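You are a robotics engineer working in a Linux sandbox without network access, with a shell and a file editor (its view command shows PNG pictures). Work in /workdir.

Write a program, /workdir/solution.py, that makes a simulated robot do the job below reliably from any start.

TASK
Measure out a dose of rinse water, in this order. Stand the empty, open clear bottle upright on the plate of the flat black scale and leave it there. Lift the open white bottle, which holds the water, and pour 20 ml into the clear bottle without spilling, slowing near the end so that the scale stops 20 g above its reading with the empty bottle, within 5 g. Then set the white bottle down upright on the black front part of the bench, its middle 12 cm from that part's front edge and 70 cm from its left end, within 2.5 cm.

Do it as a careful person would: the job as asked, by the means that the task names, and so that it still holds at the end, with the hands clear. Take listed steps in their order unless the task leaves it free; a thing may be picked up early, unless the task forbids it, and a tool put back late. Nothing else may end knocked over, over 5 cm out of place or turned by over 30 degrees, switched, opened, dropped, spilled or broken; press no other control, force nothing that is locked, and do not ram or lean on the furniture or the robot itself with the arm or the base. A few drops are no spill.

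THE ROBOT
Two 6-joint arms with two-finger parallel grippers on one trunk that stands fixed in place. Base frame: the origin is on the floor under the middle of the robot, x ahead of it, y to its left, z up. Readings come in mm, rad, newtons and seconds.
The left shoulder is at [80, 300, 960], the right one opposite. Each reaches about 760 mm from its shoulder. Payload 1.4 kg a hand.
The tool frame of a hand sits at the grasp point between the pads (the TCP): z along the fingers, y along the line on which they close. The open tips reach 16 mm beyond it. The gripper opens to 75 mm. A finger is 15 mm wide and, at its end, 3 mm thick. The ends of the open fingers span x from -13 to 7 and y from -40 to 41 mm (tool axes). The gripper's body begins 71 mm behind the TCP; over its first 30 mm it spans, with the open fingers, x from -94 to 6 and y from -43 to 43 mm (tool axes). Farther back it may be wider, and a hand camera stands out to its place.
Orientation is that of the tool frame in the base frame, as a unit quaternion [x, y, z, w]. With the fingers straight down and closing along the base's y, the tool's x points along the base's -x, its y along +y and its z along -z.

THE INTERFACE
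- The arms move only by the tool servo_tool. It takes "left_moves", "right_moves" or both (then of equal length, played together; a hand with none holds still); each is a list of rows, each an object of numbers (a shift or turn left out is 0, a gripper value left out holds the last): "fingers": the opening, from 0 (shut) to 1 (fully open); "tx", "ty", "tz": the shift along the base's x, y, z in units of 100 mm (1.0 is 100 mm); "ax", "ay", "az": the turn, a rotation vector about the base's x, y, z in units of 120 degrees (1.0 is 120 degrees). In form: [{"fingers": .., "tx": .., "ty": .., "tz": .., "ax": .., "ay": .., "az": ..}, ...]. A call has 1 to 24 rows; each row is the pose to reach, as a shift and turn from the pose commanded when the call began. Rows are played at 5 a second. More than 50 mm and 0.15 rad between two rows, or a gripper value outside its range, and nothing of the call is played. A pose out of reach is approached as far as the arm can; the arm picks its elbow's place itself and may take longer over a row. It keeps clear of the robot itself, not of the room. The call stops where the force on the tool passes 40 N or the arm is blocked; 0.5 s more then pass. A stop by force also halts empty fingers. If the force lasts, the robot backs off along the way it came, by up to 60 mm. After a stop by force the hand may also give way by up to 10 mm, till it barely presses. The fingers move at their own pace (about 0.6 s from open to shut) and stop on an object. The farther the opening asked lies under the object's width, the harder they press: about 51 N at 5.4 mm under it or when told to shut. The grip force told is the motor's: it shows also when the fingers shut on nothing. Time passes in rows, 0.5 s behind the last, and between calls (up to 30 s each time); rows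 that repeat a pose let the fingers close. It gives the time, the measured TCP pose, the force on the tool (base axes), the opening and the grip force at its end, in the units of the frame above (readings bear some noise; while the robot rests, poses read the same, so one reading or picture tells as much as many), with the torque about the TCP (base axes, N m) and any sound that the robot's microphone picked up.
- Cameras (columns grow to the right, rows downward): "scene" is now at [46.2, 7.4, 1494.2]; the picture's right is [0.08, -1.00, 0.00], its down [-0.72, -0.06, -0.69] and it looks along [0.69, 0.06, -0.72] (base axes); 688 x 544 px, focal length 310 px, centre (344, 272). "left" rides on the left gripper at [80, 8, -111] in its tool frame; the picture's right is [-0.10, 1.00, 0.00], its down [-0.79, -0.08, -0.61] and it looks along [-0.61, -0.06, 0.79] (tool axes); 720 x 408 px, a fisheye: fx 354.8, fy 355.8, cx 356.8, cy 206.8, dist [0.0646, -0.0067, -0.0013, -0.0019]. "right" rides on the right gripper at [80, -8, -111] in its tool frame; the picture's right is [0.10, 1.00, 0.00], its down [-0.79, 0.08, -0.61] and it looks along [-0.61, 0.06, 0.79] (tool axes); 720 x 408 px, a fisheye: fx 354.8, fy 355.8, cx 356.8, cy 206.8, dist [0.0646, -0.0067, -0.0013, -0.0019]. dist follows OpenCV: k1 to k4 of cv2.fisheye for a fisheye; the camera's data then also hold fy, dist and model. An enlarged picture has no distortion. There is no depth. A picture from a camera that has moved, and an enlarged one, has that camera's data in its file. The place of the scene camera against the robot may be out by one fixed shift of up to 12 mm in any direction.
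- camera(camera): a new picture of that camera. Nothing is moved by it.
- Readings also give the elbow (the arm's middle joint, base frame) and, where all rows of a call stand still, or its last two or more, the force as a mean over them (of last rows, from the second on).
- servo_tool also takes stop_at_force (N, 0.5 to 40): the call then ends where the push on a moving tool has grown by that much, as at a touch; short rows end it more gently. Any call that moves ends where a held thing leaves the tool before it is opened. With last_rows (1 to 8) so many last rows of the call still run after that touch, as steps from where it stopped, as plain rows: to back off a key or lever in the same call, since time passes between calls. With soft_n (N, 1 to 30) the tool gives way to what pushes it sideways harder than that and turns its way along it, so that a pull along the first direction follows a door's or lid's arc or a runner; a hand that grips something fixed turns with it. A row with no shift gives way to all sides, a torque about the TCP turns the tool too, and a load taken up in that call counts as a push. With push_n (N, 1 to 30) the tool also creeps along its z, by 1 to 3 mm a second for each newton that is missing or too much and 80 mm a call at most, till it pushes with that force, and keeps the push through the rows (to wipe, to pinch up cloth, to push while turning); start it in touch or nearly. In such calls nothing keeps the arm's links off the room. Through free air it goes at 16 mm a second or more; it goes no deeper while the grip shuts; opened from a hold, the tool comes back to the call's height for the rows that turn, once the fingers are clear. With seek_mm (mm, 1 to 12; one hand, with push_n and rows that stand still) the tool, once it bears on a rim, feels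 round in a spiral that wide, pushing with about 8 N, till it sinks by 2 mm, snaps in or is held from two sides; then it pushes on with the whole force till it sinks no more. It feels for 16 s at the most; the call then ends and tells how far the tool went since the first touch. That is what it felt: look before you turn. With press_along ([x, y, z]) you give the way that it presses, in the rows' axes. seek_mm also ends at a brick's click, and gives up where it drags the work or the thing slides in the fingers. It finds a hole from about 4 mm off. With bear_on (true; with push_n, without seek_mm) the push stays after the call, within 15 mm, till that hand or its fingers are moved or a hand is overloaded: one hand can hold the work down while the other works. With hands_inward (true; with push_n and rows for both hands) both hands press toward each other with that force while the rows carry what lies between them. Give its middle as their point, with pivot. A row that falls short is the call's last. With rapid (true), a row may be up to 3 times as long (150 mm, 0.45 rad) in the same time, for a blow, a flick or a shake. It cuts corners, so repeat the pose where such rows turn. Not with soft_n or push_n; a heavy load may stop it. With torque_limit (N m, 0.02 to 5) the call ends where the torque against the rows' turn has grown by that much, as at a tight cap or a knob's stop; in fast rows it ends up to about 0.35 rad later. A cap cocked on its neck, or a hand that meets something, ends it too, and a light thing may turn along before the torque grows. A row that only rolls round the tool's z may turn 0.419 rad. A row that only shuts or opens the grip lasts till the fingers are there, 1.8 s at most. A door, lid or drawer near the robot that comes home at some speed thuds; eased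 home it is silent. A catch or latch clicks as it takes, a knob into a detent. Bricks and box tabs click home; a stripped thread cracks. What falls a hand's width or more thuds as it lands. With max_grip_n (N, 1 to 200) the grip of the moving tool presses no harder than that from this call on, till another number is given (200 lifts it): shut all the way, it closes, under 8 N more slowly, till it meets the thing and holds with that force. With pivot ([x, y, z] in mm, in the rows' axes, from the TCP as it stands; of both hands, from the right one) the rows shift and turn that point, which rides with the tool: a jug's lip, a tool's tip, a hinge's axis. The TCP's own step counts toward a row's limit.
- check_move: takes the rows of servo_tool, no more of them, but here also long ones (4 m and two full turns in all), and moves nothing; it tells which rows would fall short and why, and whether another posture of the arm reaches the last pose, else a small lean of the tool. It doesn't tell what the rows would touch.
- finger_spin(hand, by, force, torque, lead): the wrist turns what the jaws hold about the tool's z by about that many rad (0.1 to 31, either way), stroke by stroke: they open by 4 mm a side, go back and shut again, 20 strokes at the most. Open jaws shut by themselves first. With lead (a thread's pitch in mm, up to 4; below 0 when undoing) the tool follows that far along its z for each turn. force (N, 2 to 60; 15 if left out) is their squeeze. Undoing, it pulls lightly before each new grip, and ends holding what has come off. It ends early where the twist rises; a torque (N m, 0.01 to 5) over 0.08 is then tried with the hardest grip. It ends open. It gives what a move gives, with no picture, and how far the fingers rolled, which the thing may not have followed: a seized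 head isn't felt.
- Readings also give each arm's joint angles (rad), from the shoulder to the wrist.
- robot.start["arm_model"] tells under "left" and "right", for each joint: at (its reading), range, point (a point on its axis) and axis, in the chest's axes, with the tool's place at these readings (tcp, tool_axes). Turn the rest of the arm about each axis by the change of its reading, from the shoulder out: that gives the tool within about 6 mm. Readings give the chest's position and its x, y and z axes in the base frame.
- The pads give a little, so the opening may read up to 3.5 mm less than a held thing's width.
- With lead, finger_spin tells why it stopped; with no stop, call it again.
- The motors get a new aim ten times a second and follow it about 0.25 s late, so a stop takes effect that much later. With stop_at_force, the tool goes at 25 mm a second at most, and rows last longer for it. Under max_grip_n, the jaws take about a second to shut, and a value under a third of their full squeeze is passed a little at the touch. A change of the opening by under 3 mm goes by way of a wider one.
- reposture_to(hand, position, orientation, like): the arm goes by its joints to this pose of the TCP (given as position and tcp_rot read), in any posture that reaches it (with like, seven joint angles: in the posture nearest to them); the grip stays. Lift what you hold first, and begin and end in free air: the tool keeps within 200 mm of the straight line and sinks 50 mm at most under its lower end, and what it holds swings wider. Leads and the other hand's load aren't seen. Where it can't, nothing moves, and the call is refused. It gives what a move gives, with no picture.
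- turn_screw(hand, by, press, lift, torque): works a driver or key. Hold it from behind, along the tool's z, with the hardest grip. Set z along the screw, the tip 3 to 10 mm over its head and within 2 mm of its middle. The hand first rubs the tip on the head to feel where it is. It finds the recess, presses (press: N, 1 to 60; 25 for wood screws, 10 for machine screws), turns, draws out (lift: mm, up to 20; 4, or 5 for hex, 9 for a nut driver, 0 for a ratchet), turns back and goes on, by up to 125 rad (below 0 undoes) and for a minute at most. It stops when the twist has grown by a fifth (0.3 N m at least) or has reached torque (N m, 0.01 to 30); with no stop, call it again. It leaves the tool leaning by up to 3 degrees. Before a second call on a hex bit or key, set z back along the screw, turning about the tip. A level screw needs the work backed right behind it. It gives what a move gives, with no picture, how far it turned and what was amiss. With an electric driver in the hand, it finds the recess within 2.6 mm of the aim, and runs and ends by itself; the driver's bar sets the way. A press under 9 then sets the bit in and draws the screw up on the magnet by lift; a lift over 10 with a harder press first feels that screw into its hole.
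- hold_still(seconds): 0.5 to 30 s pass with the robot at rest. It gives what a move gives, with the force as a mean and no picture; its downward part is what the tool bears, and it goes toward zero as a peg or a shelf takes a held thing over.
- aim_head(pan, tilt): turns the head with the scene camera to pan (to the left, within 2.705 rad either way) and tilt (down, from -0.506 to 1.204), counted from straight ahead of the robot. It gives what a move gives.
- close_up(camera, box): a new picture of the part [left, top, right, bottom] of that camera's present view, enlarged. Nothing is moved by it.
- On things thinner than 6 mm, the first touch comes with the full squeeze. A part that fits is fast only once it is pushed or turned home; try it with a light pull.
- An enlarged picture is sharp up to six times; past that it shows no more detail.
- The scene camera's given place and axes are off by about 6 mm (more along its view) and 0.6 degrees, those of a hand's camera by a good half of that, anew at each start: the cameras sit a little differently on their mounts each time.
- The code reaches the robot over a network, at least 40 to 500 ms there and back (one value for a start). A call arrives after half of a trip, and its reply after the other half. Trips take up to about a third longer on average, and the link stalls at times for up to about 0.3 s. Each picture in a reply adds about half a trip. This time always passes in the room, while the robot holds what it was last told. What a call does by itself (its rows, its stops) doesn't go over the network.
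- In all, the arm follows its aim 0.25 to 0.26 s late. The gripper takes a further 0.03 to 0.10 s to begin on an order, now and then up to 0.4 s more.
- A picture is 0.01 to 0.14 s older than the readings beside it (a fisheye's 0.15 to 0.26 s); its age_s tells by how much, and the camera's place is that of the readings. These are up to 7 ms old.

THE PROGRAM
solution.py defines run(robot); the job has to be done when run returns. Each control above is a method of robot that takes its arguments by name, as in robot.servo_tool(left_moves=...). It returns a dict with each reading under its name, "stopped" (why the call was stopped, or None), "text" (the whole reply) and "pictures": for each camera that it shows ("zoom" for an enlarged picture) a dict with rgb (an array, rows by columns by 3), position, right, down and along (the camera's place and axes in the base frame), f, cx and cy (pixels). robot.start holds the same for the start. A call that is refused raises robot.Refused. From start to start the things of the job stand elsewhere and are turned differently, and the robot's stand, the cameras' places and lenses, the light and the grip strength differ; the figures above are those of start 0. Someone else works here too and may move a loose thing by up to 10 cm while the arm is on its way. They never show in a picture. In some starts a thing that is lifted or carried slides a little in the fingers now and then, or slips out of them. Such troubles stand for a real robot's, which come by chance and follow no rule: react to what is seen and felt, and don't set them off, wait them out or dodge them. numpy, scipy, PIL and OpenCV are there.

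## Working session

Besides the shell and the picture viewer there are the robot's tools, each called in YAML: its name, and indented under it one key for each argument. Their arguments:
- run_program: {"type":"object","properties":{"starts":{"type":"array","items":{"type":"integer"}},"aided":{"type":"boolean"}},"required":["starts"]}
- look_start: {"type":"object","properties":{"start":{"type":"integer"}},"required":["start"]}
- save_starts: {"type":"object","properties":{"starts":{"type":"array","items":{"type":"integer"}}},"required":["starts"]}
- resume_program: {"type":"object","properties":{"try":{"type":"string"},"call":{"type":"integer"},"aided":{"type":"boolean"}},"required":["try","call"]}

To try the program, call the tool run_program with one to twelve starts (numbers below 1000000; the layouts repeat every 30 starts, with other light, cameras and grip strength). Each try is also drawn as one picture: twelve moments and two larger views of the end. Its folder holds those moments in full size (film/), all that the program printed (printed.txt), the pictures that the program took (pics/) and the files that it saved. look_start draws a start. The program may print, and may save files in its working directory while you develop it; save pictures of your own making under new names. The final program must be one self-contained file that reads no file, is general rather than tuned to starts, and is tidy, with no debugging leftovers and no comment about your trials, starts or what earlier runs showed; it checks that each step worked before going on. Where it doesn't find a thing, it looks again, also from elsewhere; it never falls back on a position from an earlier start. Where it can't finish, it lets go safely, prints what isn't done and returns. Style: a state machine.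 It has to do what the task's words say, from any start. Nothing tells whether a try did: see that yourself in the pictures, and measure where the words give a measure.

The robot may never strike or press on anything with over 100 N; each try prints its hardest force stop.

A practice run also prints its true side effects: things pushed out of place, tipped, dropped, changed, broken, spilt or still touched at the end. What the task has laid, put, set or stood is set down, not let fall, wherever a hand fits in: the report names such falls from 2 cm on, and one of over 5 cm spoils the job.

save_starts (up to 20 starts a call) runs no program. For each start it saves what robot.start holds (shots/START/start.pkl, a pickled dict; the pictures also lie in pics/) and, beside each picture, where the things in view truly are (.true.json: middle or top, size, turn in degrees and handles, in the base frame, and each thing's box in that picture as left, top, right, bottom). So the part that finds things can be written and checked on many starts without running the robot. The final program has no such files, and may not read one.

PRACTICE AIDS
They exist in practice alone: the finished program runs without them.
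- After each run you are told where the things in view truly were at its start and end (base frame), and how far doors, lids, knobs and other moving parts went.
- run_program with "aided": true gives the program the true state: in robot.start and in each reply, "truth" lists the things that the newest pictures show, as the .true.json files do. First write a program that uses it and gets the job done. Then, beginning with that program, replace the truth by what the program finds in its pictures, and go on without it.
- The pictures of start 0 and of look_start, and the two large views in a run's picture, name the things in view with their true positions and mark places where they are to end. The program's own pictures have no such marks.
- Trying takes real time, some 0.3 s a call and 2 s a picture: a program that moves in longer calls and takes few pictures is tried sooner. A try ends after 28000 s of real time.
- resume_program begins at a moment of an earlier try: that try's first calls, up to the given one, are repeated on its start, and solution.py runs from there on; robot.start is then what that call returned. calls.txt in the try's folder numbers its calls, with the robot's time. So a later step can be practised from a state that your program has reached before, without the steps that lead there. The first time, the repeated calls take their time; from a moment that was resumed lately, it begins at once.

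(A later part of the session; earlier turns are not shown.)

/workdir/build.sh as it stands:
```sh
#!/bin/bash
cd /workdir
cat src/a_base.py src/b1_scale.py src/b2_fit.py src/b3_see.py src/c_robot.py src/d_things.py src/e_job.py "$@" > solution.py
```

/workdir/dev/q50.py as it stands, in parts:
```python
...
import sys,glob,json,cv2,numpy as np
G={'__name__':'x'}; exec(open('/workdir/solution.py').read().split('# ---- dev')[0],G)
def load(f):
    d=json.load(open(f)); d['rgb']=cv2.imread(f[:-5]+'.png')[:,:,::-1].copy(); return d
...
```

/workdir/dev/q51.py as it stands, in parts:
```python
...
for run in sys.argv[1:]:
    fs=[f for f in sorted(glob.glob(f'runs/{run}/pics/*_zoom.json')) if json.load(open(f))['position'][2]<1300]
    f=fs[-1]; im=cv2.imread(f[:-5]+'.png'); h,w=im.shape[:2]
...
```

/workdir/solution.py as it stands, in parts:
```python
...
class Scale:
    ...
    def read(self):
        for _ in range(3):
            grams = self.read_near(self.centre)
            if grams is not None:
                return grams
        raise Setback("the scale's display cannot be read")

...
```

View /workdir/v/b.png

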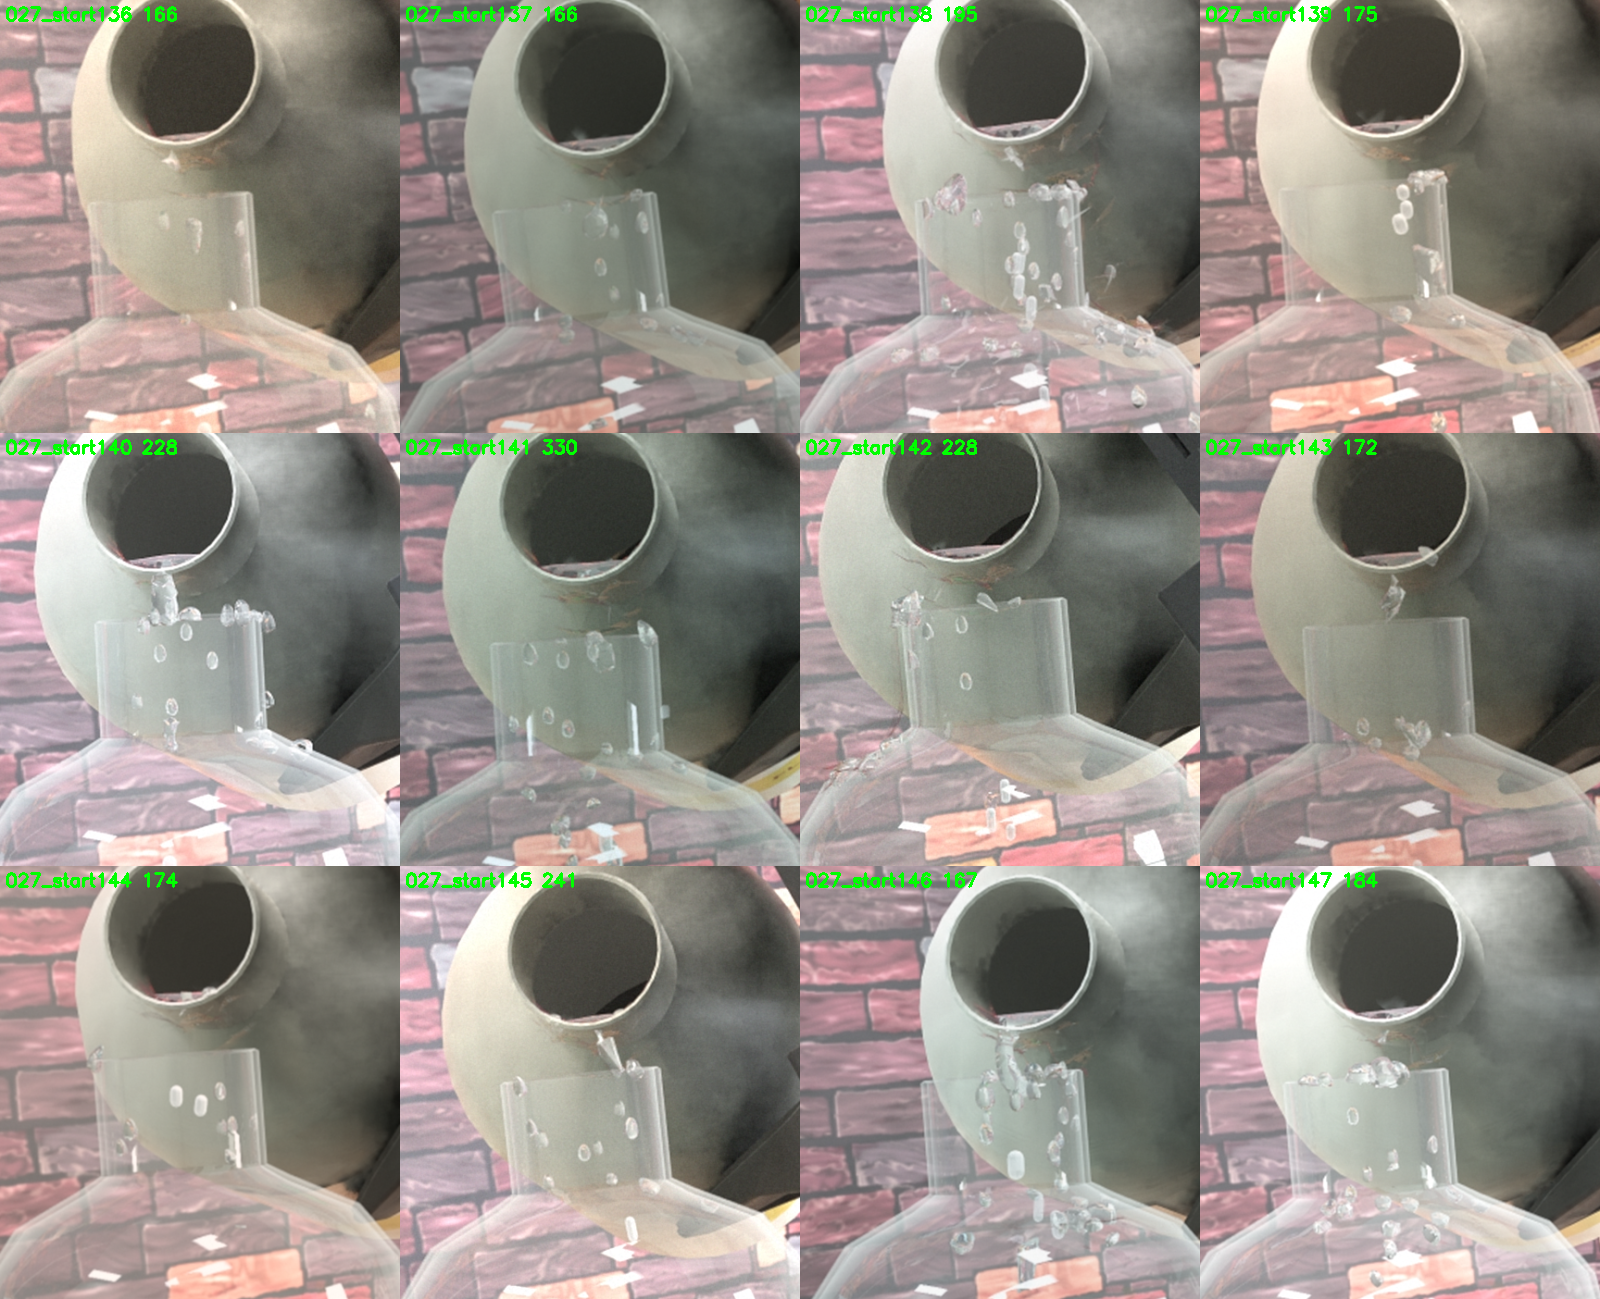

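View /workdir/v/a.png

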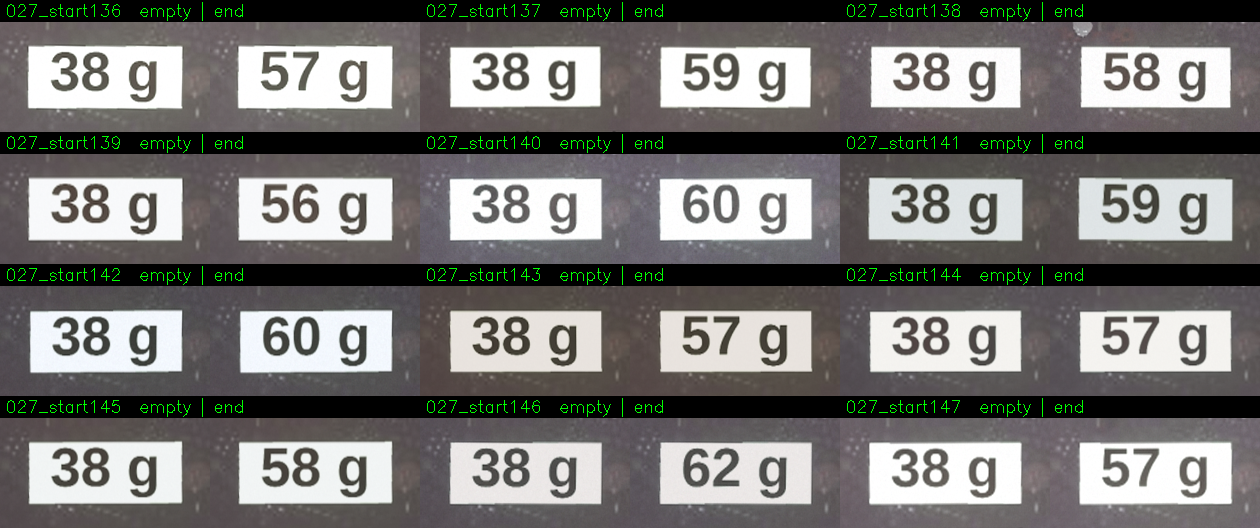

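```bash
cd /workdir; cat dev/x_log.py; ls runs/*/log.pkl | tr '\n' ' '; python - <<'EOF'
import pickle,glob
f=sorted(glob.glob('/workdir/runs/021*/log.pkl')+glob.glob('/workdir/runs/020*/log.pkl'))[-1]
L=pickle.load(open(f,'rb')); print(f,type(L),len(L))
x=L[-30] if isinstance(L,list) else L
print(str(x)[:3000])
EOF
```

```text
# ---- dev: logging only, the truth is printed but never steers
import pickle, time, sys, traceback
np.set_printoptions(precision=1,suppress=True,linewidth=200)
NAMES={'left':'clear spray bottle','right':'alcohol refill bottle'}
class Logged:
    def __init__(s,robot):
        s.r=robot; s.start=robot.start; s.Refused=robot.Refused; s.T={}; s.tag=''; s.n=0; s.clock=0; s.note('start',{},robot.start,0)
    def note(s,name,k,r,dt):
        for t in r.get('truth',[]):
            o=s.T.get(t['name']); s.T[t['name']]=t
            if o and 'centre' in t and np.linalg.norm(np.array(o['centre'])-t['centre'])>8 and not any(b.held and NAMES[b.arm.side]==t['name'] for b in (JOB[0].clear,JOB[0].white)) and 'bottle' in t['name']+' ' or o and t['name']=='parcel scale' and np.linalg.norm(np.array(o['centre'])-t['centre'])>5:
                print('   ## TRUE MOVE',t['name'],o['centre'],t['centre'],t.get('tilt'))
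        s.clock=r.get('clock',s.clock)
        d={a:v for a,v in r.items() if a not in('pictures','text','truth')}
        d['truth']={t['name']:t for t in r.get('truth',[]) if 'bottle' in t['name'] or 'scale' in t['name'] or 'bench' in t['name']}
        d['pics']={c:{**p,'rgb':cv2.imencode('.png',np.ascontiguousarray(p['rgb'][:,:,::-1]),[cv2.IMWRITE_PNG_COMPRESSION,1])[1].tobytes()} for c,p in r.get('pictures',{}).items()}
        f=sys._getframe(); st=[]
        while f:
            if f.f_code.co_name not in('f','note','call','close_up','look','send','follow'): st.append(f.f_code.co_name)
            if f.f_code.co_name=='run': break
            f=f.f_back
        arms={h:dict(skew=a.skew,slip=a.slip,bias=a.bias,aim=a.aim) for h,a in JOB[0].link.arms.items()} if JOB else {}
        with open('log.pkl','ab') as f: pickle.dump(dict(name=name,args=k,reply=d,dt=dt,tag=st[0],stack=st,arms=arms),f)
        odd=[(a,v) for a,v in r.items() if a not in s.start and v!='' and not any(w in a for w in('joints allow','mean force','truth','text'))]
        if r.get('stopped') or odd: print('   !!',s.n,name,r.get('stopped'),odd)
        s.n+=1
    def __getattr__(s,name):
        def f(**k):
            t=time.time(); r=getattr(s.r,name)(**k); s.note(name,k,r,time.time()-t); return r
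        return f
JOB=[]; LOG=[]
def say(*a): print(f'{LOG[0].clock:6.1f} #{LOG[0].n-1:3d}',*a)
def tfoot(side):
    t=LOG[0].T.get(NAMES[side]); return np.array([*t['centre'][:2],t['foot_top_z'][0]]) if t else np.full(3,np.nan)
def ttilt(side): return LOG[0].T.get(NAMES[side],{}).get('tilt')
def after(cls,name,show):
    old=getattr(cls,name)
    def f(s,*a,**k):
        r=old(s,*a,**k)
        try: show(s,r,*a,**k)
        except Exception as e: print('show',name,repr(e))
        return r
    setattr(cls,name,f)
Q=[]
after(Shape,'fit',lambda s,r,*a:Q.append(round(r[2],2)))
def q():
    r=list(Q); Q.clear(); return r
def skew(a): return np.degrees(Rotation.from_matrix(a.skew).as_rotvec())
def truelip():
    t=LOG[0].T.get(NAMES['right']); J=JOB[0]
    if not t: return ''
    u=J.white.arm.pose()[1]@J.white.axes_at_grip.T@UP; hz=unit(u*[1,1,0]); tl=np.radians(t['tilt'])
    lip=np.array(t['centre'])+75*(hz*np.sin(tl)+UP*np.cos(tl))+11*(hz*np.cos(tl)-UP*np.sin(tl))-tfoot('left')-180*UP
    return f"tilt {J.spout.tilt:.1f} read {np.degrees(np.arccos(u[2])):.1f} true {t['tilt']} lip {np.array([lip@heading(128),lip@heading(38),lip[2]])}"
after(Bottle,'look_for',lambda s,r,m,sp,o=None:say('  look_for',s.name,sp,q(),None if r is None else r-tfoot(s.arm.side)))
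after(Bottle,'sight',lambda s,r,sp:say('  sight',s.name,sp,q(),'arm-true',s.foot+s.offset-tfoot(s.arm.side),'skew',skew(s.arm),'slip',s.arm.slip,'tilt',ttilt(s.arm.side)))
after(Bottle,'off_centre',lambda s,r:say('    off centre %.1f'%r))
after(Bottle,'approach',lambda s,r:say('  approached; true foot',tfoot(s.arm.side),ttilt(s.arm.side),'was',s.was))
after(Bottle,'confirm',lambda s,r:setattr(s,'was',tfoot(s.arm.side)))
after(Bottle,'pick_up',lambda s,r:say('  picked',s.name,s.arm.reading('gripper_width'),s.arm.reading('grasp_force')))
after(Bottle,'set_down',lambda s,r,*a:say('  set',s.name,'offset',s.offset))
after(Scale,'read',lambda s,r:say('  grams',r,truelip() if JOB[0].spout.tilt>0 else ''))
def lipmiss(s):
    m=s.lip(s.white.arm.joints())-s.target; return np.array([m@s.TOWARD,m@s.ASIDE,m[2]])
_creep=Spout.creep_to
def creep(s,t,*a):
    q0=s.white.arm.joints(); a0=s.white.arm.aim; _creep(s,t,*a)
    say('  creep %.2f read %.2f'%(t,s.tilt_at(s.white.arm.joints())),'lip',lipmiss(s),'astray %.1f'%s.astray(),'daim',np.round(1000*(s.white.arm.aim-a0)).astype(int),'dq',np.round(1000*(s.white.arm.joints()-q0)).astype(int))
Spout.creep_to=creep
after(Spout,'turn_joints',lambda s,r,g,t,d:d==1.2 and say('  poise lip',lipmiss(s),'astray %.1f'%s.astray(),'elbow %.0f'%np.degrees(s.white.arm.joints()[2]),'miss',np.round(1000*(s.white.arm.joints()-g)).astype(int)))
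after(Spout,'correct',lambda s,r,e:say('  correct',np.array([e@heading(128),e@heading(38),e[2]]),'slid %.1f'%s.white.slid,'lip',lipmiss(s),'astray %.1f'%s.astray(),truelip()))
after(Spout,'glance',lambda s,r,sp:say('  glance',q(),'err',np.array([r[1]@heading(128),r[1]@heading(38),r[1][2]]),truelip()))
after(Job,'find_things',lambda s,r:say('  goal err',s.goal-(np.array(LOG[0].T['repair bench']['top'])+[-330,-100,0]) if LOG[0].T else s.goal,'display',s.scale.centre,s.scale.yaw))
def _td(self,place,axes,old=Arm.touch_down):
    fol=self.follow; lags=[]
    def f(poses,**k): fol(poses,**k); lags.append(self.pose()[0][2]-poses[-1][0][2])
    self.follow=f
    try: old(self,place,axes)
    finally: del self.follow; say('  lags',np.array(lags),'landed at %.1f'%(self.pose()[0][2]-place[2]))
    if LOG[0].T: self.link.look(self.side); say('  before opening',tfoot(self.side),ttilt(self.side))
Arm.touch_down=_td
def _state(name):
    old=getattr(Job,name)
    def f(s):
        say(name.upper(),f'[{time.time()-T0[0]:.0f} s]')
        try: return old(s)
        except Setback: say('  qualities',q()); raise
    setattr(Job,name,f)
T0=[0]
for _s in State:
    if _s is not State.DONE: _state(_s.name.lower())
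def run(robot):
    T0[0]=time.time(); JOB.clear(); LOG[:]=[Logged(robot)]
    try:
        JOB.append(Job(LOG[0])); JOB[0].run(); say('END',f'[{time.time()-T0[0]:.0f} s]')
    except Exception: print(traceback.format_exc())
runs/008_start0/log.pkl runs/009_start0/log.pkl runs/010_start1/log.pkl runs/010_start3/log.pkl runs/010_start8/log.pkl runs/011_start2/log.pkl runs/011_start4/log.pkl runs/012_start4/log.pkl runs/013_start4/log.pkl runs/014_start5/log.pkl runs/014_start6/log.pkl runs/014_start7/log.pkl runs/014_start9/log.pkl runs/015_start6/log.pkl runs/016_start10/log.pkl runs/016_start11/log.pkl runs/017_start10/log.pkl runs/017_start11/log.pkl runs/017_start12/log.pkl runs/017_start13/log.pkl runs/017_start14/log.pkl runs/017_start15/log.pkl runs/017_start16/log.pkl runs/017_start17/log.pkl runs/018_start18/log.pkl runs/018_start19/log.pkl runs/018_start20/log.pkl runs/018_start21/log.pkl runs/018_start22/log.pkl runs/018_start23/log.pkl runs/018_start24/log.pkl runs/018_start25/log.pkl runs/018_start26/log.pkl runs/018_start27/log.pkl runs/018_start28/log.pkl runs/018_start29/log.pkl runs/019_start28/log.pkl runs/020_start18/log.pkl runs/020_start19/log.pkl runs/020_start25/log.pkl runs/020_start28/log.pkl runs/021_start15/log.pkl runs/021_start19/log.pkl runs/021_start25/log.pkl runs/021_start28/log.pkl runs/021_start6/log.pkl runs/021_start8/log.pkl /workdir/runs/021_start8/log.pkl <class 'dict'> 7
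{'name': 'start', 'args': {}, 'reply': {'stopped': None, 'clock': 0.0, 'left_position': [394.4, 300.7, 889.2], 'left_tcp_rot': [0.0, 1.0, -0.004, -0.004], 'left_contact_force': [-0.3, 0.1, 0.0], 'left_torque': [-0.02, -0.03, 0.03], 'left_gripper_width': 75.1, 'left_grasp_force': 0.0, 'left_joint angles': [-0.005, 0.463, 0.0, 1.618, 1.07, 1.564, -0.005], 'left_elbow': [198.1, 301.1, 1196.0], 'right_position': [397.0, -302.8, 884.4], 'right_tcp_rot': [0.0, 1.0, -0.004, 0.001], 'right_contact_force': [0.4, -0.2, 0.9], 'right_torque': [-0.01, -0.03, -0.02], 'right_gripper_width': 75.1, 'right_grasp_force': 0.0, 'right_joint angles': [-0.003, 0.466, 0.0, 1.63, 1.044, 1.578, -0.005], 'right_elbow': [198.9, -300.0, 1196.0], 'chest position': [0.1, -0.1, 959.9], 'chest axes': [[1.0, 0.0, 0.0], [0.0, 1.0, 0.0], [0.0, 0.0, 1.0]], 'head pan, tilt': [0.106, 0.724], 'arm_model': {'left': {'at': [-0.00454, 0.46216, 0.0, 1.61827, 1.07041, 1.56382, -0.00524], 'range': [[-2.58309, 3.01942], [-1.53589, 2.05949], [0.0, 0.0], [0.03491, 3.05433], [-1.53589, 1.53589], [0.03491, 3.10669], [-2.05949, 2.05949]], 'point': [[60.0, 300.0, -40.9], [80.0, 300.1, 0.0], [80.0, 300.1, 0.0], [197.7, 300.6, 236.3], [440.9, 301.7, 169.1], [479.7, 301.9, 94.8], [439.8, 301.5, 59.8]], 'axis': [[0.0, 0.0, -1.0], [-0.0045, 1.0, 0.0], [0.0, 0.0, 0.0], [-0.0045, 1.0, 0.0], [-0.0045, 1.0, 0.0], [0.9999, 0.0045, -0.0093], [0.0093, 0.0071, 0.9999]], 'slides': [False, False, False, False, False, False, False], 'tcp': [394.6, 300.6, -70.8], 'tool_axes': [[-1.0, 0.0007, 0.0093], [0.0006, 1.0, -0.0071], [-0.0093, -0.0071, -0.9999]]}, 'right': {'at': [-0.00367, 0.46653, 0.0, 1.62996, 1.04388, 1.57848, -0.00454], 'range': [[-2.58309, 3.01942], [-1.53589, 2.05949], [0.0, 0.0], [0.03491, 3.05433], [-1.53589, 1.53589], [0.03491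, 3.10669], [-2.05949, 2.05949]], 'point': [[60.0, -300.0, -40.9], [80.0, -300.0, 0.0], [80.0, -300.0, 0.0], [198.8, -300.5, 235.8], [440.8, -301.4, 164.7], [480.4, -301.6, 90.8], [440.9, -301.7, 55.4]], 'axis': [[0.0, 0.0, 1.0], [0.0037, 1.0, 0.0], [0.0, 0.0, 0.0], [0.0037, 1.0, 0.0], [0.0037, 1.0, 0.0], [-1.0, 0.0037, -0.0012], [0.0012, -0.0078, -1.0]], 'slides': [False, False, False, False, False, False, False], 'tcp': [397.1, -302.7, -75.6], 'tool_axes': [[-1.0, -0.0007, -0.0012], [-0.0007, 1.0, -0.0078], [0.0012, -0.0078, -1.0]]}}, 'truth': {'clear spray bottle': {'name': 'clear spray bottle', 'centre': [642.0, 315.0, 850.0], 'size': [67.0, 65.0, 181.0], 'yaw': -47.0, 'tilt': 0, 'foot_top_z': [760.0, 941.0]}, 'parcel scale pan': {'name': 'parcel scale pan', 'top': [669.0, 70.0, 778.0], 'size': [146.0, 140.0], 'yaw': -90.0}, 'alcohol refill bottle': {'name': 'alcohol refill bottle', 'centre': [696.0, -93.0, 835.0], 'size': [68.0, 68.0, 150.0], 'yaw': 92.0, 'tilt': 0, 'foot_top_z': [760.0, 910.0]}, 'repair bench': {'name': 'repair bench', 'top': [890.0, -40.0, 760.0], 'size': [1180.0, 860.0], 'yaw': -90.0}, 'parcel scale tare button': {'name': 'parcel scale tare button', 'c
```

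```bash
cd /workdir; cat src/c_robot.py; grep -n "BOTTLE\|WHITE_MOUTH" -A4 src/b2_fit.py src/b3_see.py src/a_base.py | head -80
```

```text
# ---------------------------------------------------------------- the robot

def eased(seconds):
    """The share of a move that is done after each of its rows, for a gentle start and end."""
    rows = int(5 * seconds) + 1
    t = np.arange(1, rows + 1) / rows
    return t - 0.6 * np.sin(2 * np.pi * t) / (2 * np.pi)


class Link:
    """The robot's controls, with the newest readings and the cameras' present views."""

    def __init__(self, robot):
        self.robot = robot
        self.readings = dict(robot.start)
        self.lenses = {name: Picture(data) for name, data in robot.start["pictures"].items()}
        self.arms = {side: Arm(self, side) for side in ("left", "right")}
        self.mounts = {}
        for side, arm in self.arms.items():
            place, axes = arm.pose()
            lens = self.lenses[side]
            self.mounts[side] = (axes.T @ (lens.origin - place), lens.axes @ axes)

    def call(self, control, **arguments):
        try:
            reply = getattr(self.robot, control)(**arguments)
        except self.robot.Refused as refusal:
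            raise Setback(f"{control} was refused: {refusal}") from refusal
        self.readings.update(reply)
        return reply

    def wait(self, seconds):
        self.call("hold_still", seconds=seconds)

    def look(self, camera):
        self.lenses[camera] = self.picture(camera, self.call("camera", camera=camera)["pictures"][camera])
        return self.lenses[camera]

    def picture(self, camera, data):
        picture = Picture(data)
        if camera in self.arms:
            self.arms[camera].true_up(picture)
        return picture

    def close_up(self, camera, points, margin):
        """An enlarged picture that takes in the points and a margin of so many mm round them."""
        lens = self.lenses[camera]
        if camera in self.arms:
            place, axes = self.arms[camera].pose()
            offset, mounted = self.mounts[camera]
            lens.origin, lens.axes = place + axes @ offset, mounted @ axes.T
        points = np.atleast_2d(points)
        pixels = lens.project(points)
        pad = margin * lens.focal[0] / np.linalg.norm(points - lens.origin, axis=1).min()
        full = np.array([lens.width, lens.height])
        size = np.minimum(np.ptp(pixels, axis=0) + 2 * pad, full)
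        low = np.clip((pixels.min(axis=0) + pixels.max(axis=0) - size) / 2, 0, full - size)
        box = [int(v) for v in (*low, *(low + size))]
        return self.picture(camera, self.call("close_up", camera=camera, box=box)["pictures"]["zoom"])


class Arm:
    """One arm. Its soft joints are sent ahead of their goal by their sag and their friction."""

    STIFFNESS = np.array([80.0, 70.0, 75.0, 10.0, 10.0, 10.0]) * 1000  # N mm per rad
    FRICTION = np.array([0.0035, 0.004, 0.0055, 0.0075, 0.0045, 0.0045])  # rad, with no torque on the joint
    FRICTION_PER_REACH = np.array([0.0, 0.016, 0.004, 0.0, 0.0, 0.0]) / 1000  # rad per mm
    FRICTION_PER_SAG = np.array([0.0, 0.08, 0.03, 0.0, 0.05, 0.05])
    READY = np.array([0.0, 0.3, 1.9, 0.0, 1.57, 0.0])  # the posture that all poses are reached from
    MAX_ROWS = 24

    def __init__(self, link, side):
        self.link, self.side = link, side
        model = link.readings["arm_model"][side]
        chest = np.array(link.readings["chest position"])
        self.used = [i for i, axis in enumerate(model["axis"]) if np.any(axis)]
        self.points = np.array(model["point"])[self.used] + chest
        self.joint_axes = unit(np.array(model["axis"])[self.used])
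        self.zero = np.array(model["at"])[self.used]
        self.limits = np.array(model["range"])[self.used]
        self.tcp = np.array(model["tcp"]) + chest
        self.tool = Rotation.from_matrix(np.array(model["tool_axes"]).T).as_matrix()
        self.skew = np.eye(3)  # how the hand is truly turned against its readings, in its own axes
        self.slip = np.zeros(3)  # how its camera truly lies against the given place, in the same axes
        self.base = self.points[0]
        self.aim = self.joints()
        self.bias = np.zeros(6)
        self.weight, self.weight_at = 0.0, np.zeros(3)

    def reading(self, name):
        return self.link.readings[f"{self.side}_{name}"]

    def forward(self, q):
        """The tool's place and axes at joint angles q, and its Jacobian."""
        axes, shift, points, spins = np.eye(3), np.zeros(3), [], []
        turns = Rotation.from_rotvec(self.joint_axes * (q - self.zero)[:, None]).as_matrix()
        for point, axis, rotation in zip(self.points, self.joint_axes, turns):
            points.append(axes @ point + shift)
            spins.append(axes @ axis)
            shift = shift + axes @ (point - rotation @ point)
            axes = axes @ rotation
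        place = axes @ self.tcp + shift
        jacobian = np.vstack([np.cross(spins, place - np.array(points)).T, np.array(spins).T])
        return place, axes @ self.tool @ self.skew, jacobian

    def inverse(self, place, axes, q):
        """The joint angles near q that come nearest to a pose, and by how many mm they miss it."""
        scale = np.array([1, 1, 1, 200, 200, 200.0])
        low, high = self.limits[:, 0] + 0.04, self.limits[:, 1] - 0.04
        low[2] = 0.42
        for _ in range(40):
            at, turned, jacobian = self.forward(q)
            miss = np.concatenate([place - at, turn_between(turned, axes)]) * scale
            if np.linalg.norm(miss) < 0.02:
                break
            jacobian = jacobian * scale[:, None]
            step = np.linalg.solve(jacobian.T @ jacobian + 25 * np.eye(6), jacobian.T @ miss)
            q = np.clip(q + step / max(1.0, np.abs(step).max() / 0.3), low, high)
        return q, np.linalg.norm(miss)

    def reaches(self, place, axes):
        return self.inverse(place, axes, self.READY)[1] < 1.0

    def joints(self):
        """The joint angles, sharpened by the finer reading of the tool's place."""
        q = np.array(self.reading("joint angles"))[self.used]
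        place, _, jacobian = self.forward(q)
        return q + np.linalg.pinv(jacobian[:3], rcond=0.1) @ (self.reading("position") - place)

    def pose(self):
        return self.forward(self.joints())[:2]

    def correct(self, rotation):
        """Take note that the hand is truly turned so much from where it was believed to be."""
        axes = self.pose()[1]
        self.skew = Rotation.from_matrix(self.skew @ axes.T @ rotation @ axes).as_matrix()

    def true_up(self, picture):
        """Put a picture of this hand's camera where that camera truly is."""
        place, axes = self.pose()
        rotation = axes @ self.skew @ axes.T
        picture.origin = place + rotation @ (picture.origin - place) + axes @ self.slip
        picture.axes = picture.axes @ rotation.T

    def give(self, q, weight):
        """How far the joints sag under a held weight, and half the width of their friction band."""
        place, axes, jacobian = self.forward(q)
        force = weight * UP
        sag = jacobian.T @ np.concatenate([force, np.cross(axes @ self.weight_at, force)]) / self.STIFFNESS
        reach = np.linalg.norm((place - self.base)[:2])
        return sag, self.FRICTION + self.FRICTION_PER_REACH * reach + self.FRICTION_PER_SAG * np.abs(sag)

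    def follow(self, poses, weight=None):
        """Take the tool through poses, one a row, while the held weight changes to the given one."""
        weights = np.linspace(self.weight, self.weight if weight is None else weight, len(poses) + 1)[1:]
        first = before = q = self.joints()
        sag, band = self.give(q, self.weight)
        play = np.clip(self.aim - q - sag - self.bias, -band, band)
        aims = []
        for (place, axes), held in zip(poses, weights):
            goal, miss = self.inverse(place, axes, q)
            if miss > 15:
                raise Setback(f"the {self.side} arm cannot reach {np.round(place)}")
            sag, band = self.give(goal, held)
            play = np.clip(play + 4 * (goal - q), -band, band)
            aims.append(goal + sag + self.bias + play)
            before, q = (q, goal) if np.abs(goal - q).max() > 1e-4 else (before, goal)
        self.send(aims)
        self.weight = weights[-1]
        self.learn(first, np.sign(q - before))

    def send(self, aims, fingers=None, **options):
        """Send joint aims as rows of servo_tool, split up where a row would be too long."""
        steps, last = [], self.aim
        for aim in aims:
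            (a, a_axes, _), (b, b_axes, _) = self.forward(last), self.forward(aim)
            parts = int(max(np.linalg.norm(b - a) / 46, np.linalg.norm(turn_between(a_axes, b_axes)) / 0.14)) + 1
            steps += list(np.linspace(last, aim, parts + 1)[1:])
            last = aim
        for start in range(0, len(steps), self.MAX_ROWS):
            origin, origin_axes, _ = self.forward(self.aim)
            batch, rows = steps[start:start + self.MAX_ROWS], []
            for aim in batch:
                place, axes, _ = self.forward(aim)
                values = [*(place - origin) / 100, *turn_between(origin_axes, axes) / np.radians(120)]
                row = dict(zip(("tx", "ty", "tz", "ax", "ay", "az"), map(float, values)))
                rows.append(row if fingers is None else {**row, "fingers": fingers})
            reply = self.link.call("servo_tool", **{f"{self.side}_moves": rows}, **options)
            self.aim = batch[-1]
            if reply["stopped"]:
                self.aim, self.bias = self.joints(), np.zeros(6)
                raise Setback(f"the {self.side} arm was stopped: {reply['stopped']}")

    def learn(self, first, way):
        """Shift the friction band so that it fits where the joints have come to rest."""
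        q = self.joints()
        sag, band = self.give(q, self.weight)
        lead = self.aim - q - sag
        ran = (q - first) * way > 0.008
        self.bias = np.where(ran, self.bias / 2 + (lead - way * band) / 4, self.bias)
        self.bias = np.clip(self.bias, lead - band, lead + band)

    def move(self, place, axes, speed=120.0):
        """Go straight to a pose at so many mm a second."""
        start, start_axes = self.pose()
        rotation = turn_between(start_axes, axes)
        shares = eased(max(np.linalg.norm(place - start) / speed, np.linalg.norm(rotation) / 0.5))
        self.follow([(start + s * (place - start), turn(s * rotation) @ start_axes) for s in shares])

    def settle(self, place, axes, within, speed=120.0):
        """Go straight to a pose and correct until the readings are within so many mm of it."""
        for _ in range(4):
            self.move(place, axes, speed)
            if np.linalg.norm(self.pose()[0] - place) <= within:
                break

    def travel(self, place, axes):
        """Go to a pose through free air, turning all joints evenly."""
        start = self.joints()
        way = self.inverse(place, axes, self.READY)[0] - start
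        self.follow([self.forward(start + s * way)[:2] for s in eased(np.abs(way).max() / 0.5)])

    def touch_down(self, place, axes):
        """Lower the held thing round the place where it should land, until the tool stays behind its aim."""
        lags, bias = [], self.bias
        for height in range(26, -31, -4):
            self.follow([(place + height * UP, axes)] * 2)
            self.bias = bias
            lags.append(self.pose()[0][2] - place[2] - height)
            if lags[-1] - min(lags[-3:]) > 5.5:
                return self.follow([(self.pose()[0], axes)] * 2, weight=0.0)
        raise Setback(f"the {self.side} hand found nothing to set its load on")

    def park(self):
        """Draw the hand straight back and up, and swing it aside, where it hides nothing from the head."""
        azimuth = 70 if self.side == "left" else -70
        parked = (self.base + 290 * heading(azimuth)) * [1, 1, 0] + 1000 * UP
        place, axes = self.pose()
        if np.linalg.norm(place - parked) < 30:
            return
        facing = bearing(axes[:, 1]) - 90
        back = np.clip(np.linalg.norm((place - self.base)[:2]) - 330, 0, 90)
        if back > 5:
            self.move(place - back * heading(facing) + back / 2 * UP, axes, speed=80)
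        self.move(self.pose()[0] * [1, 1, 0] + 1000 * UP, hand_axes(facing, 35), speed=150)
        self.travel(parked, hand_axes(azimuth, 35))

    def grip(self, fingers, **options):
        """Work the fingers while the arm stands still."""
        self.send([self.aim] * 5, fingers=fingers, **options)
src/b3_see.py:5:CLEAR_BOTTLE = Shape([(30.2, 0.4), (33.2, 4.7), (33.2, 138.8), (31.5, 147.6), (25.5, 155.4), (12.3, 162.3), (12.3, 179.8)],
src/b3_see.py-6-                     [(19.4, 24, 2.5), (29.1, 32.7, 4.8)], sure=0.53)
src/b3_see.py:7:WHITE_BOTTLE = Shape([(31.5, 0), (34.3, 3), (34.3, 104), (28.1, 121.6), (12.5, 133.8), (12.5, 150)],
src/b3_see.py-8-                     [], sure=0.66, reversed_worth=0.3)
src/b3_see.py:9:WHITE_MOUTH = Shape([(0, 0)], [(11.2, 12.4, 0)], sure=0.6, spacing=0.7)
src/b3_see.py-10-
src/b3_see.py-11-# An open finger's outline as the hand's camera sees it, and the gripper's body, in tool axes.
src/b3_see.py-12-FINGER = np.array([(-36, 37.5, -28.8), (-7.6, 37.5, 13), (6, 37.5, 16), (6, 41, 16), (6, 45, -6), (6, 62, -48),
src/b3_see.py-13-                   (6, 62, -59)])
```

```bash
cd /workdir; cat > dev/q52.py <<'EOF'
"""the plate at the end of each run"""
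import sys,glob,json,cv2,numpy as np
G={'__name__':'x'}; exec(open('/workdir/solution.py').read().split('# ---- dev')[0],G)
def load(f):
    d=json.load(open(f)); d['rgb']=cv2.imread(f[:-5]+'.png')[:,:,::-1].copy(); return d
tiles=[]
for run in sys.argv[1:]:
    fs=sorted(glob.glob(f'runs/{run}/pics/*_zoom.json'))
    d=load(fs[-5]); im=d['rgb'][:,:,::-1]; h,w=im.shape[:2]
    c=im[int(h*.35):,:]
    c=cv2.resize(c,(520,int(520*c.shape[0]/c.shape[1])),interpolation=cv2.INTER_AREA)
    t=np.zeros((440,520,3),np.uint8); t[:min(440,c.shape[0])]=c[-440:]
    cv2.putText(t,run+' '+fs[-5].split('/')[-1][:3],(5,20),0,.6,(0,255,0),2); tiles.append(t)
while len(tiles)%3: tiles.append(tiles[0]*0)
cv2.imwrite('v/a.png',np.vstack([np.hstack(tiles[i:i+3]) for i in range(0,len(tiles),3)]))
EOF
python dev/q52.py $(cd runs; ls -d 027_*)
```

```text
(no output)
```

View /workdir/v/a.png

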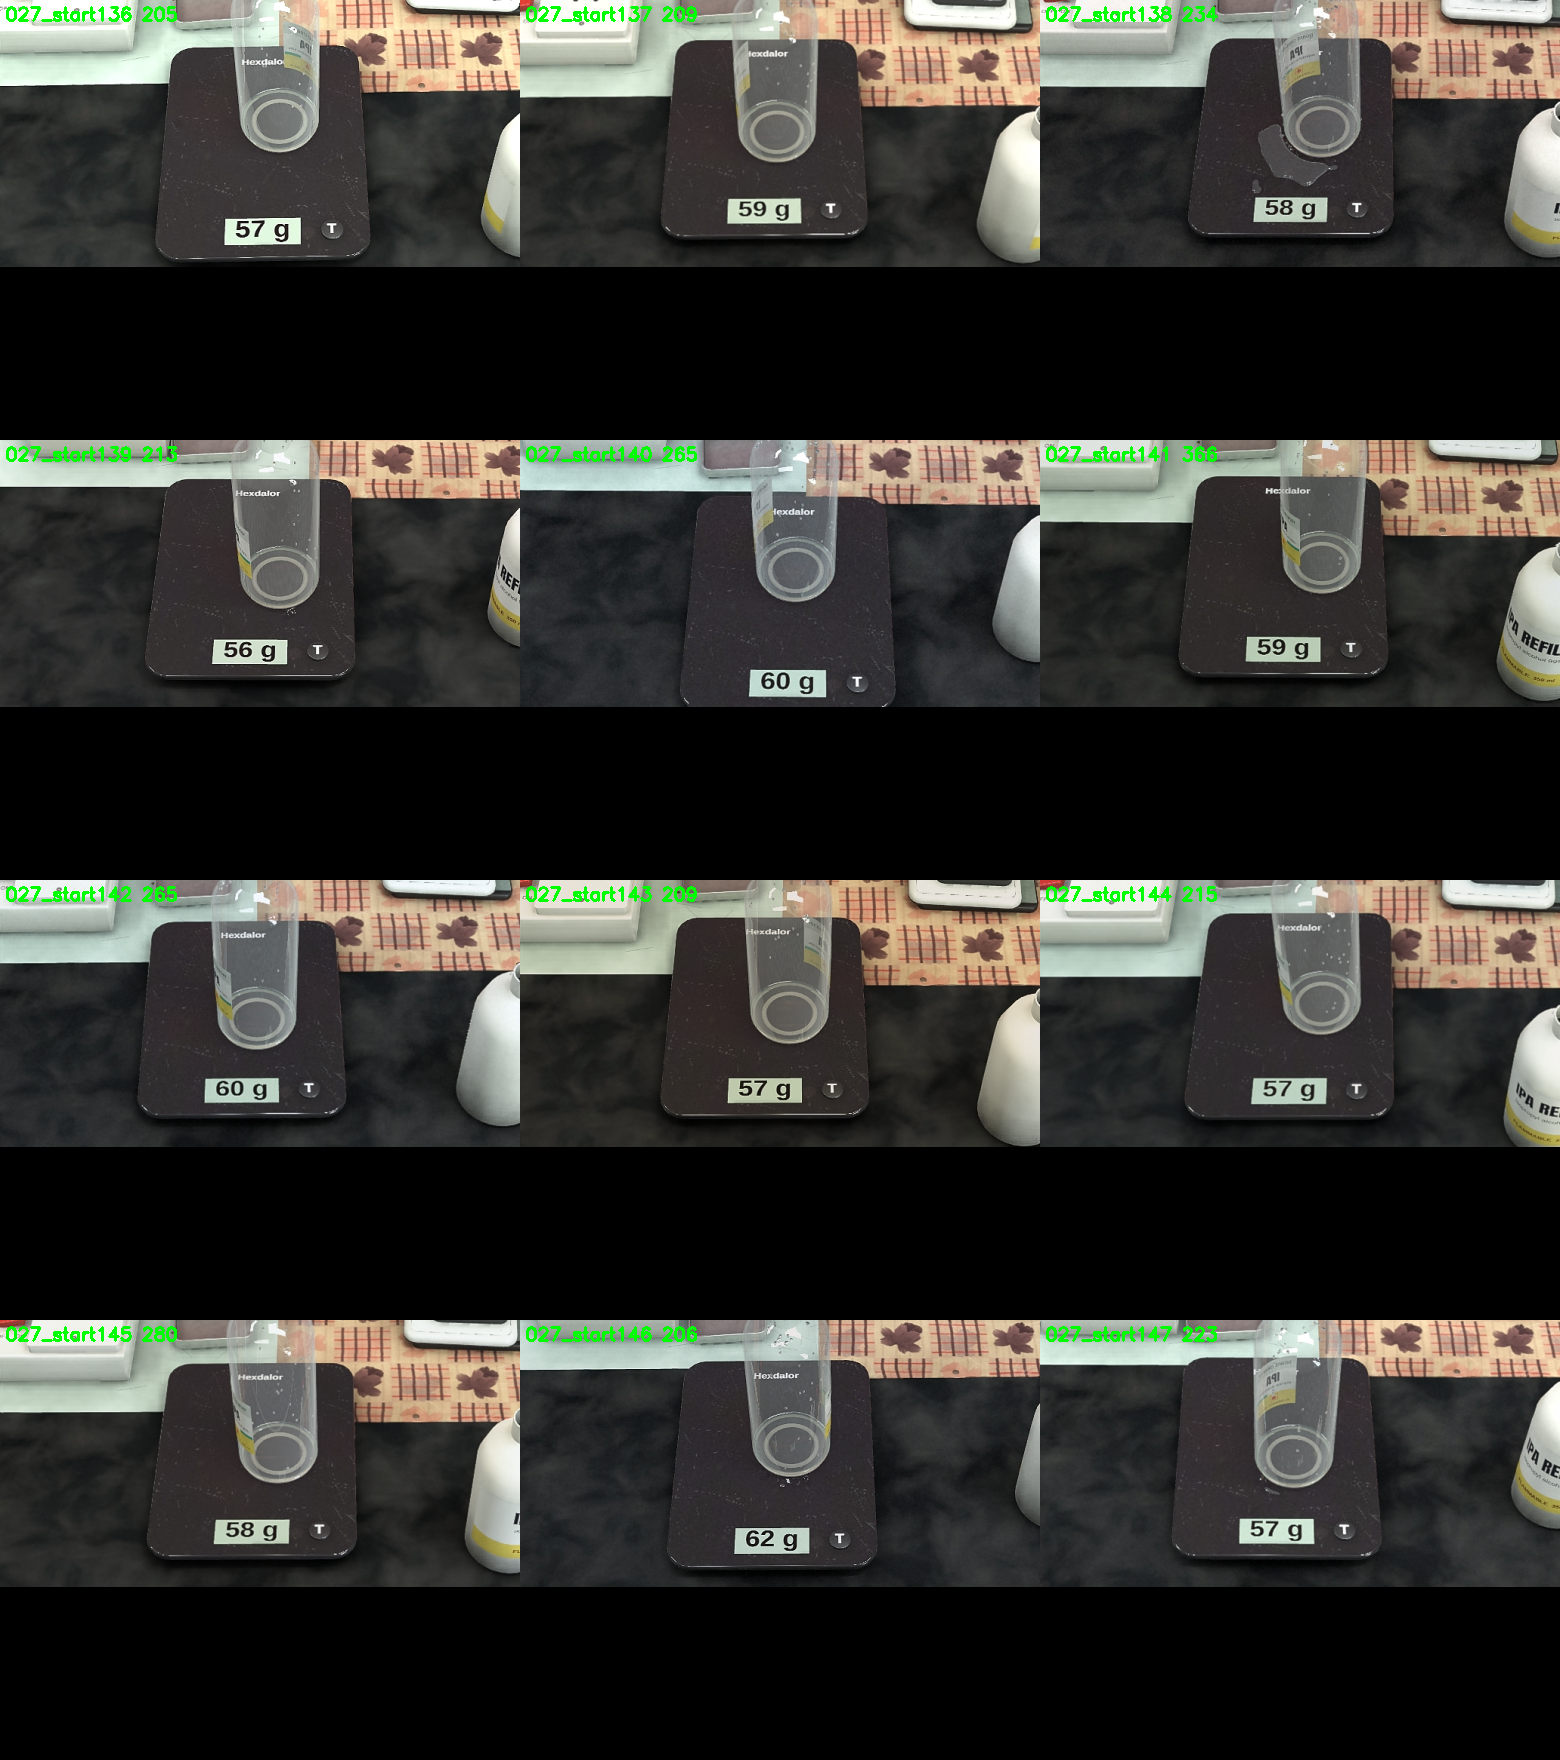

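```bash
cd /workdir; ./build.sh dev/x_log.py; tail -3 solution.py; for r in runs/021_*; do echo $r; grep "grams" $r/printed.txt | grep lip | awk 'NR%6==0' | tail -4; done
```

```text
    try:
        JOB.append(Job(LOG[0])); JOB[0].run(); say('END',f'[{time.time()-T0[0]:.0f} s]')
    except Exception: print(traceback.format_exc())
runs/021_start15
 257.1 #204   grams 42 tilt 76.8 read 76.8 true 76 lip [0.2 1.8 9.5]
 271.0 #219   grams 42 tilt 77.8 read 77.9 true 77 lip [0.5 2.5 9.2]
 284.6 #234   grams 43 tilt 79.0 read 79.0 true 78 lip [-0.1  2.5  8.8]
 298.8 #249   grams 56 tilt 80.0 read 79.8 true 79 lip [0.1 3.1 9.5]
runs/021_start19
 207.7 #133   grams 38 tilt 74.9 read 75.0 true 74 lip [0.9 1.9 9.1]
 234.6 #151   grams 38 tilt 77.1 read 77.5 true 76 lip [ 0.3  4.1 10.5]
 261.0 #168   grams 44 tilt 79.6 read 79.6 true 78 lip [-0.1  3.6  8.8]
 279.9 #183   grams 58 tilt 80.7 read 80.5 true 79 lip [0.2 4.4 9.5]
runs/021_start25
 250.9 #167   grams 44 tilt 77.3 read 77.3 true 76 lip [-0.5  4.8 10.5]
 269.4 #182   grams 44 tilt 78.4 read 78.3 true 77 lip [-0.3  3.9 10.2]
 287.8 #197   grams 51 tilt 79.7 read 79.7 true 78 lip [-0.8  3.9  9.8]
 306.3 #212   grams 58 tilt 75.2 read 75.2 true 74 lip [-0.2  4.8 11.1]
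runs/021_start28
 299.5 #247   grams 40 tilt 74.5 read 74.7 true 73 lip [ 0.6  3.  12.4]
 331.9 #273   grams 40 tilt 78.4 read 78.4 true 77 lip [2.2 6.3 7.2]
 347.5 #290   grams 43 tilt 80.1 read 80.2 true 78 lip [3.2 6.  8.8]
 362.0 #305   grams 54 tilt 81.4 read 81.6 true 80 lip [4.3 6.8 7.2]
runs/021_start6
 163.2 #108   grams 38 tilt 76.3 read 76.2 true 76 lip [ 2.3 -2.3 10.5]
 186.7 #125   grams 46 tilt 78.3 read 78.5 true 79 lip [ 1.2 -3.3  8.5]
 204.6 #140   grams 60 tilt 79.2 read 79.4 true 79 lip [ 2.  -3.5 10.5]
runs/021_start8
 198.0 #149   grams 38 tilt 74.6 read 74.5 true 74 lip [ 1.3 -0.3 10.1]
 219.5 #167   grams 38 tilt 77.0 read 77.1 true 76 lip [1.2 0.4 9.5]
 241.2 #184   grams 45 tilt 78.9 read 79.1 true 78 lip [1.  1.5 9.8]
 257.1 #199   grams 56 tilt 80.2 read 80.1 true 79 lip [ 0.5  1.7 10.5]
```

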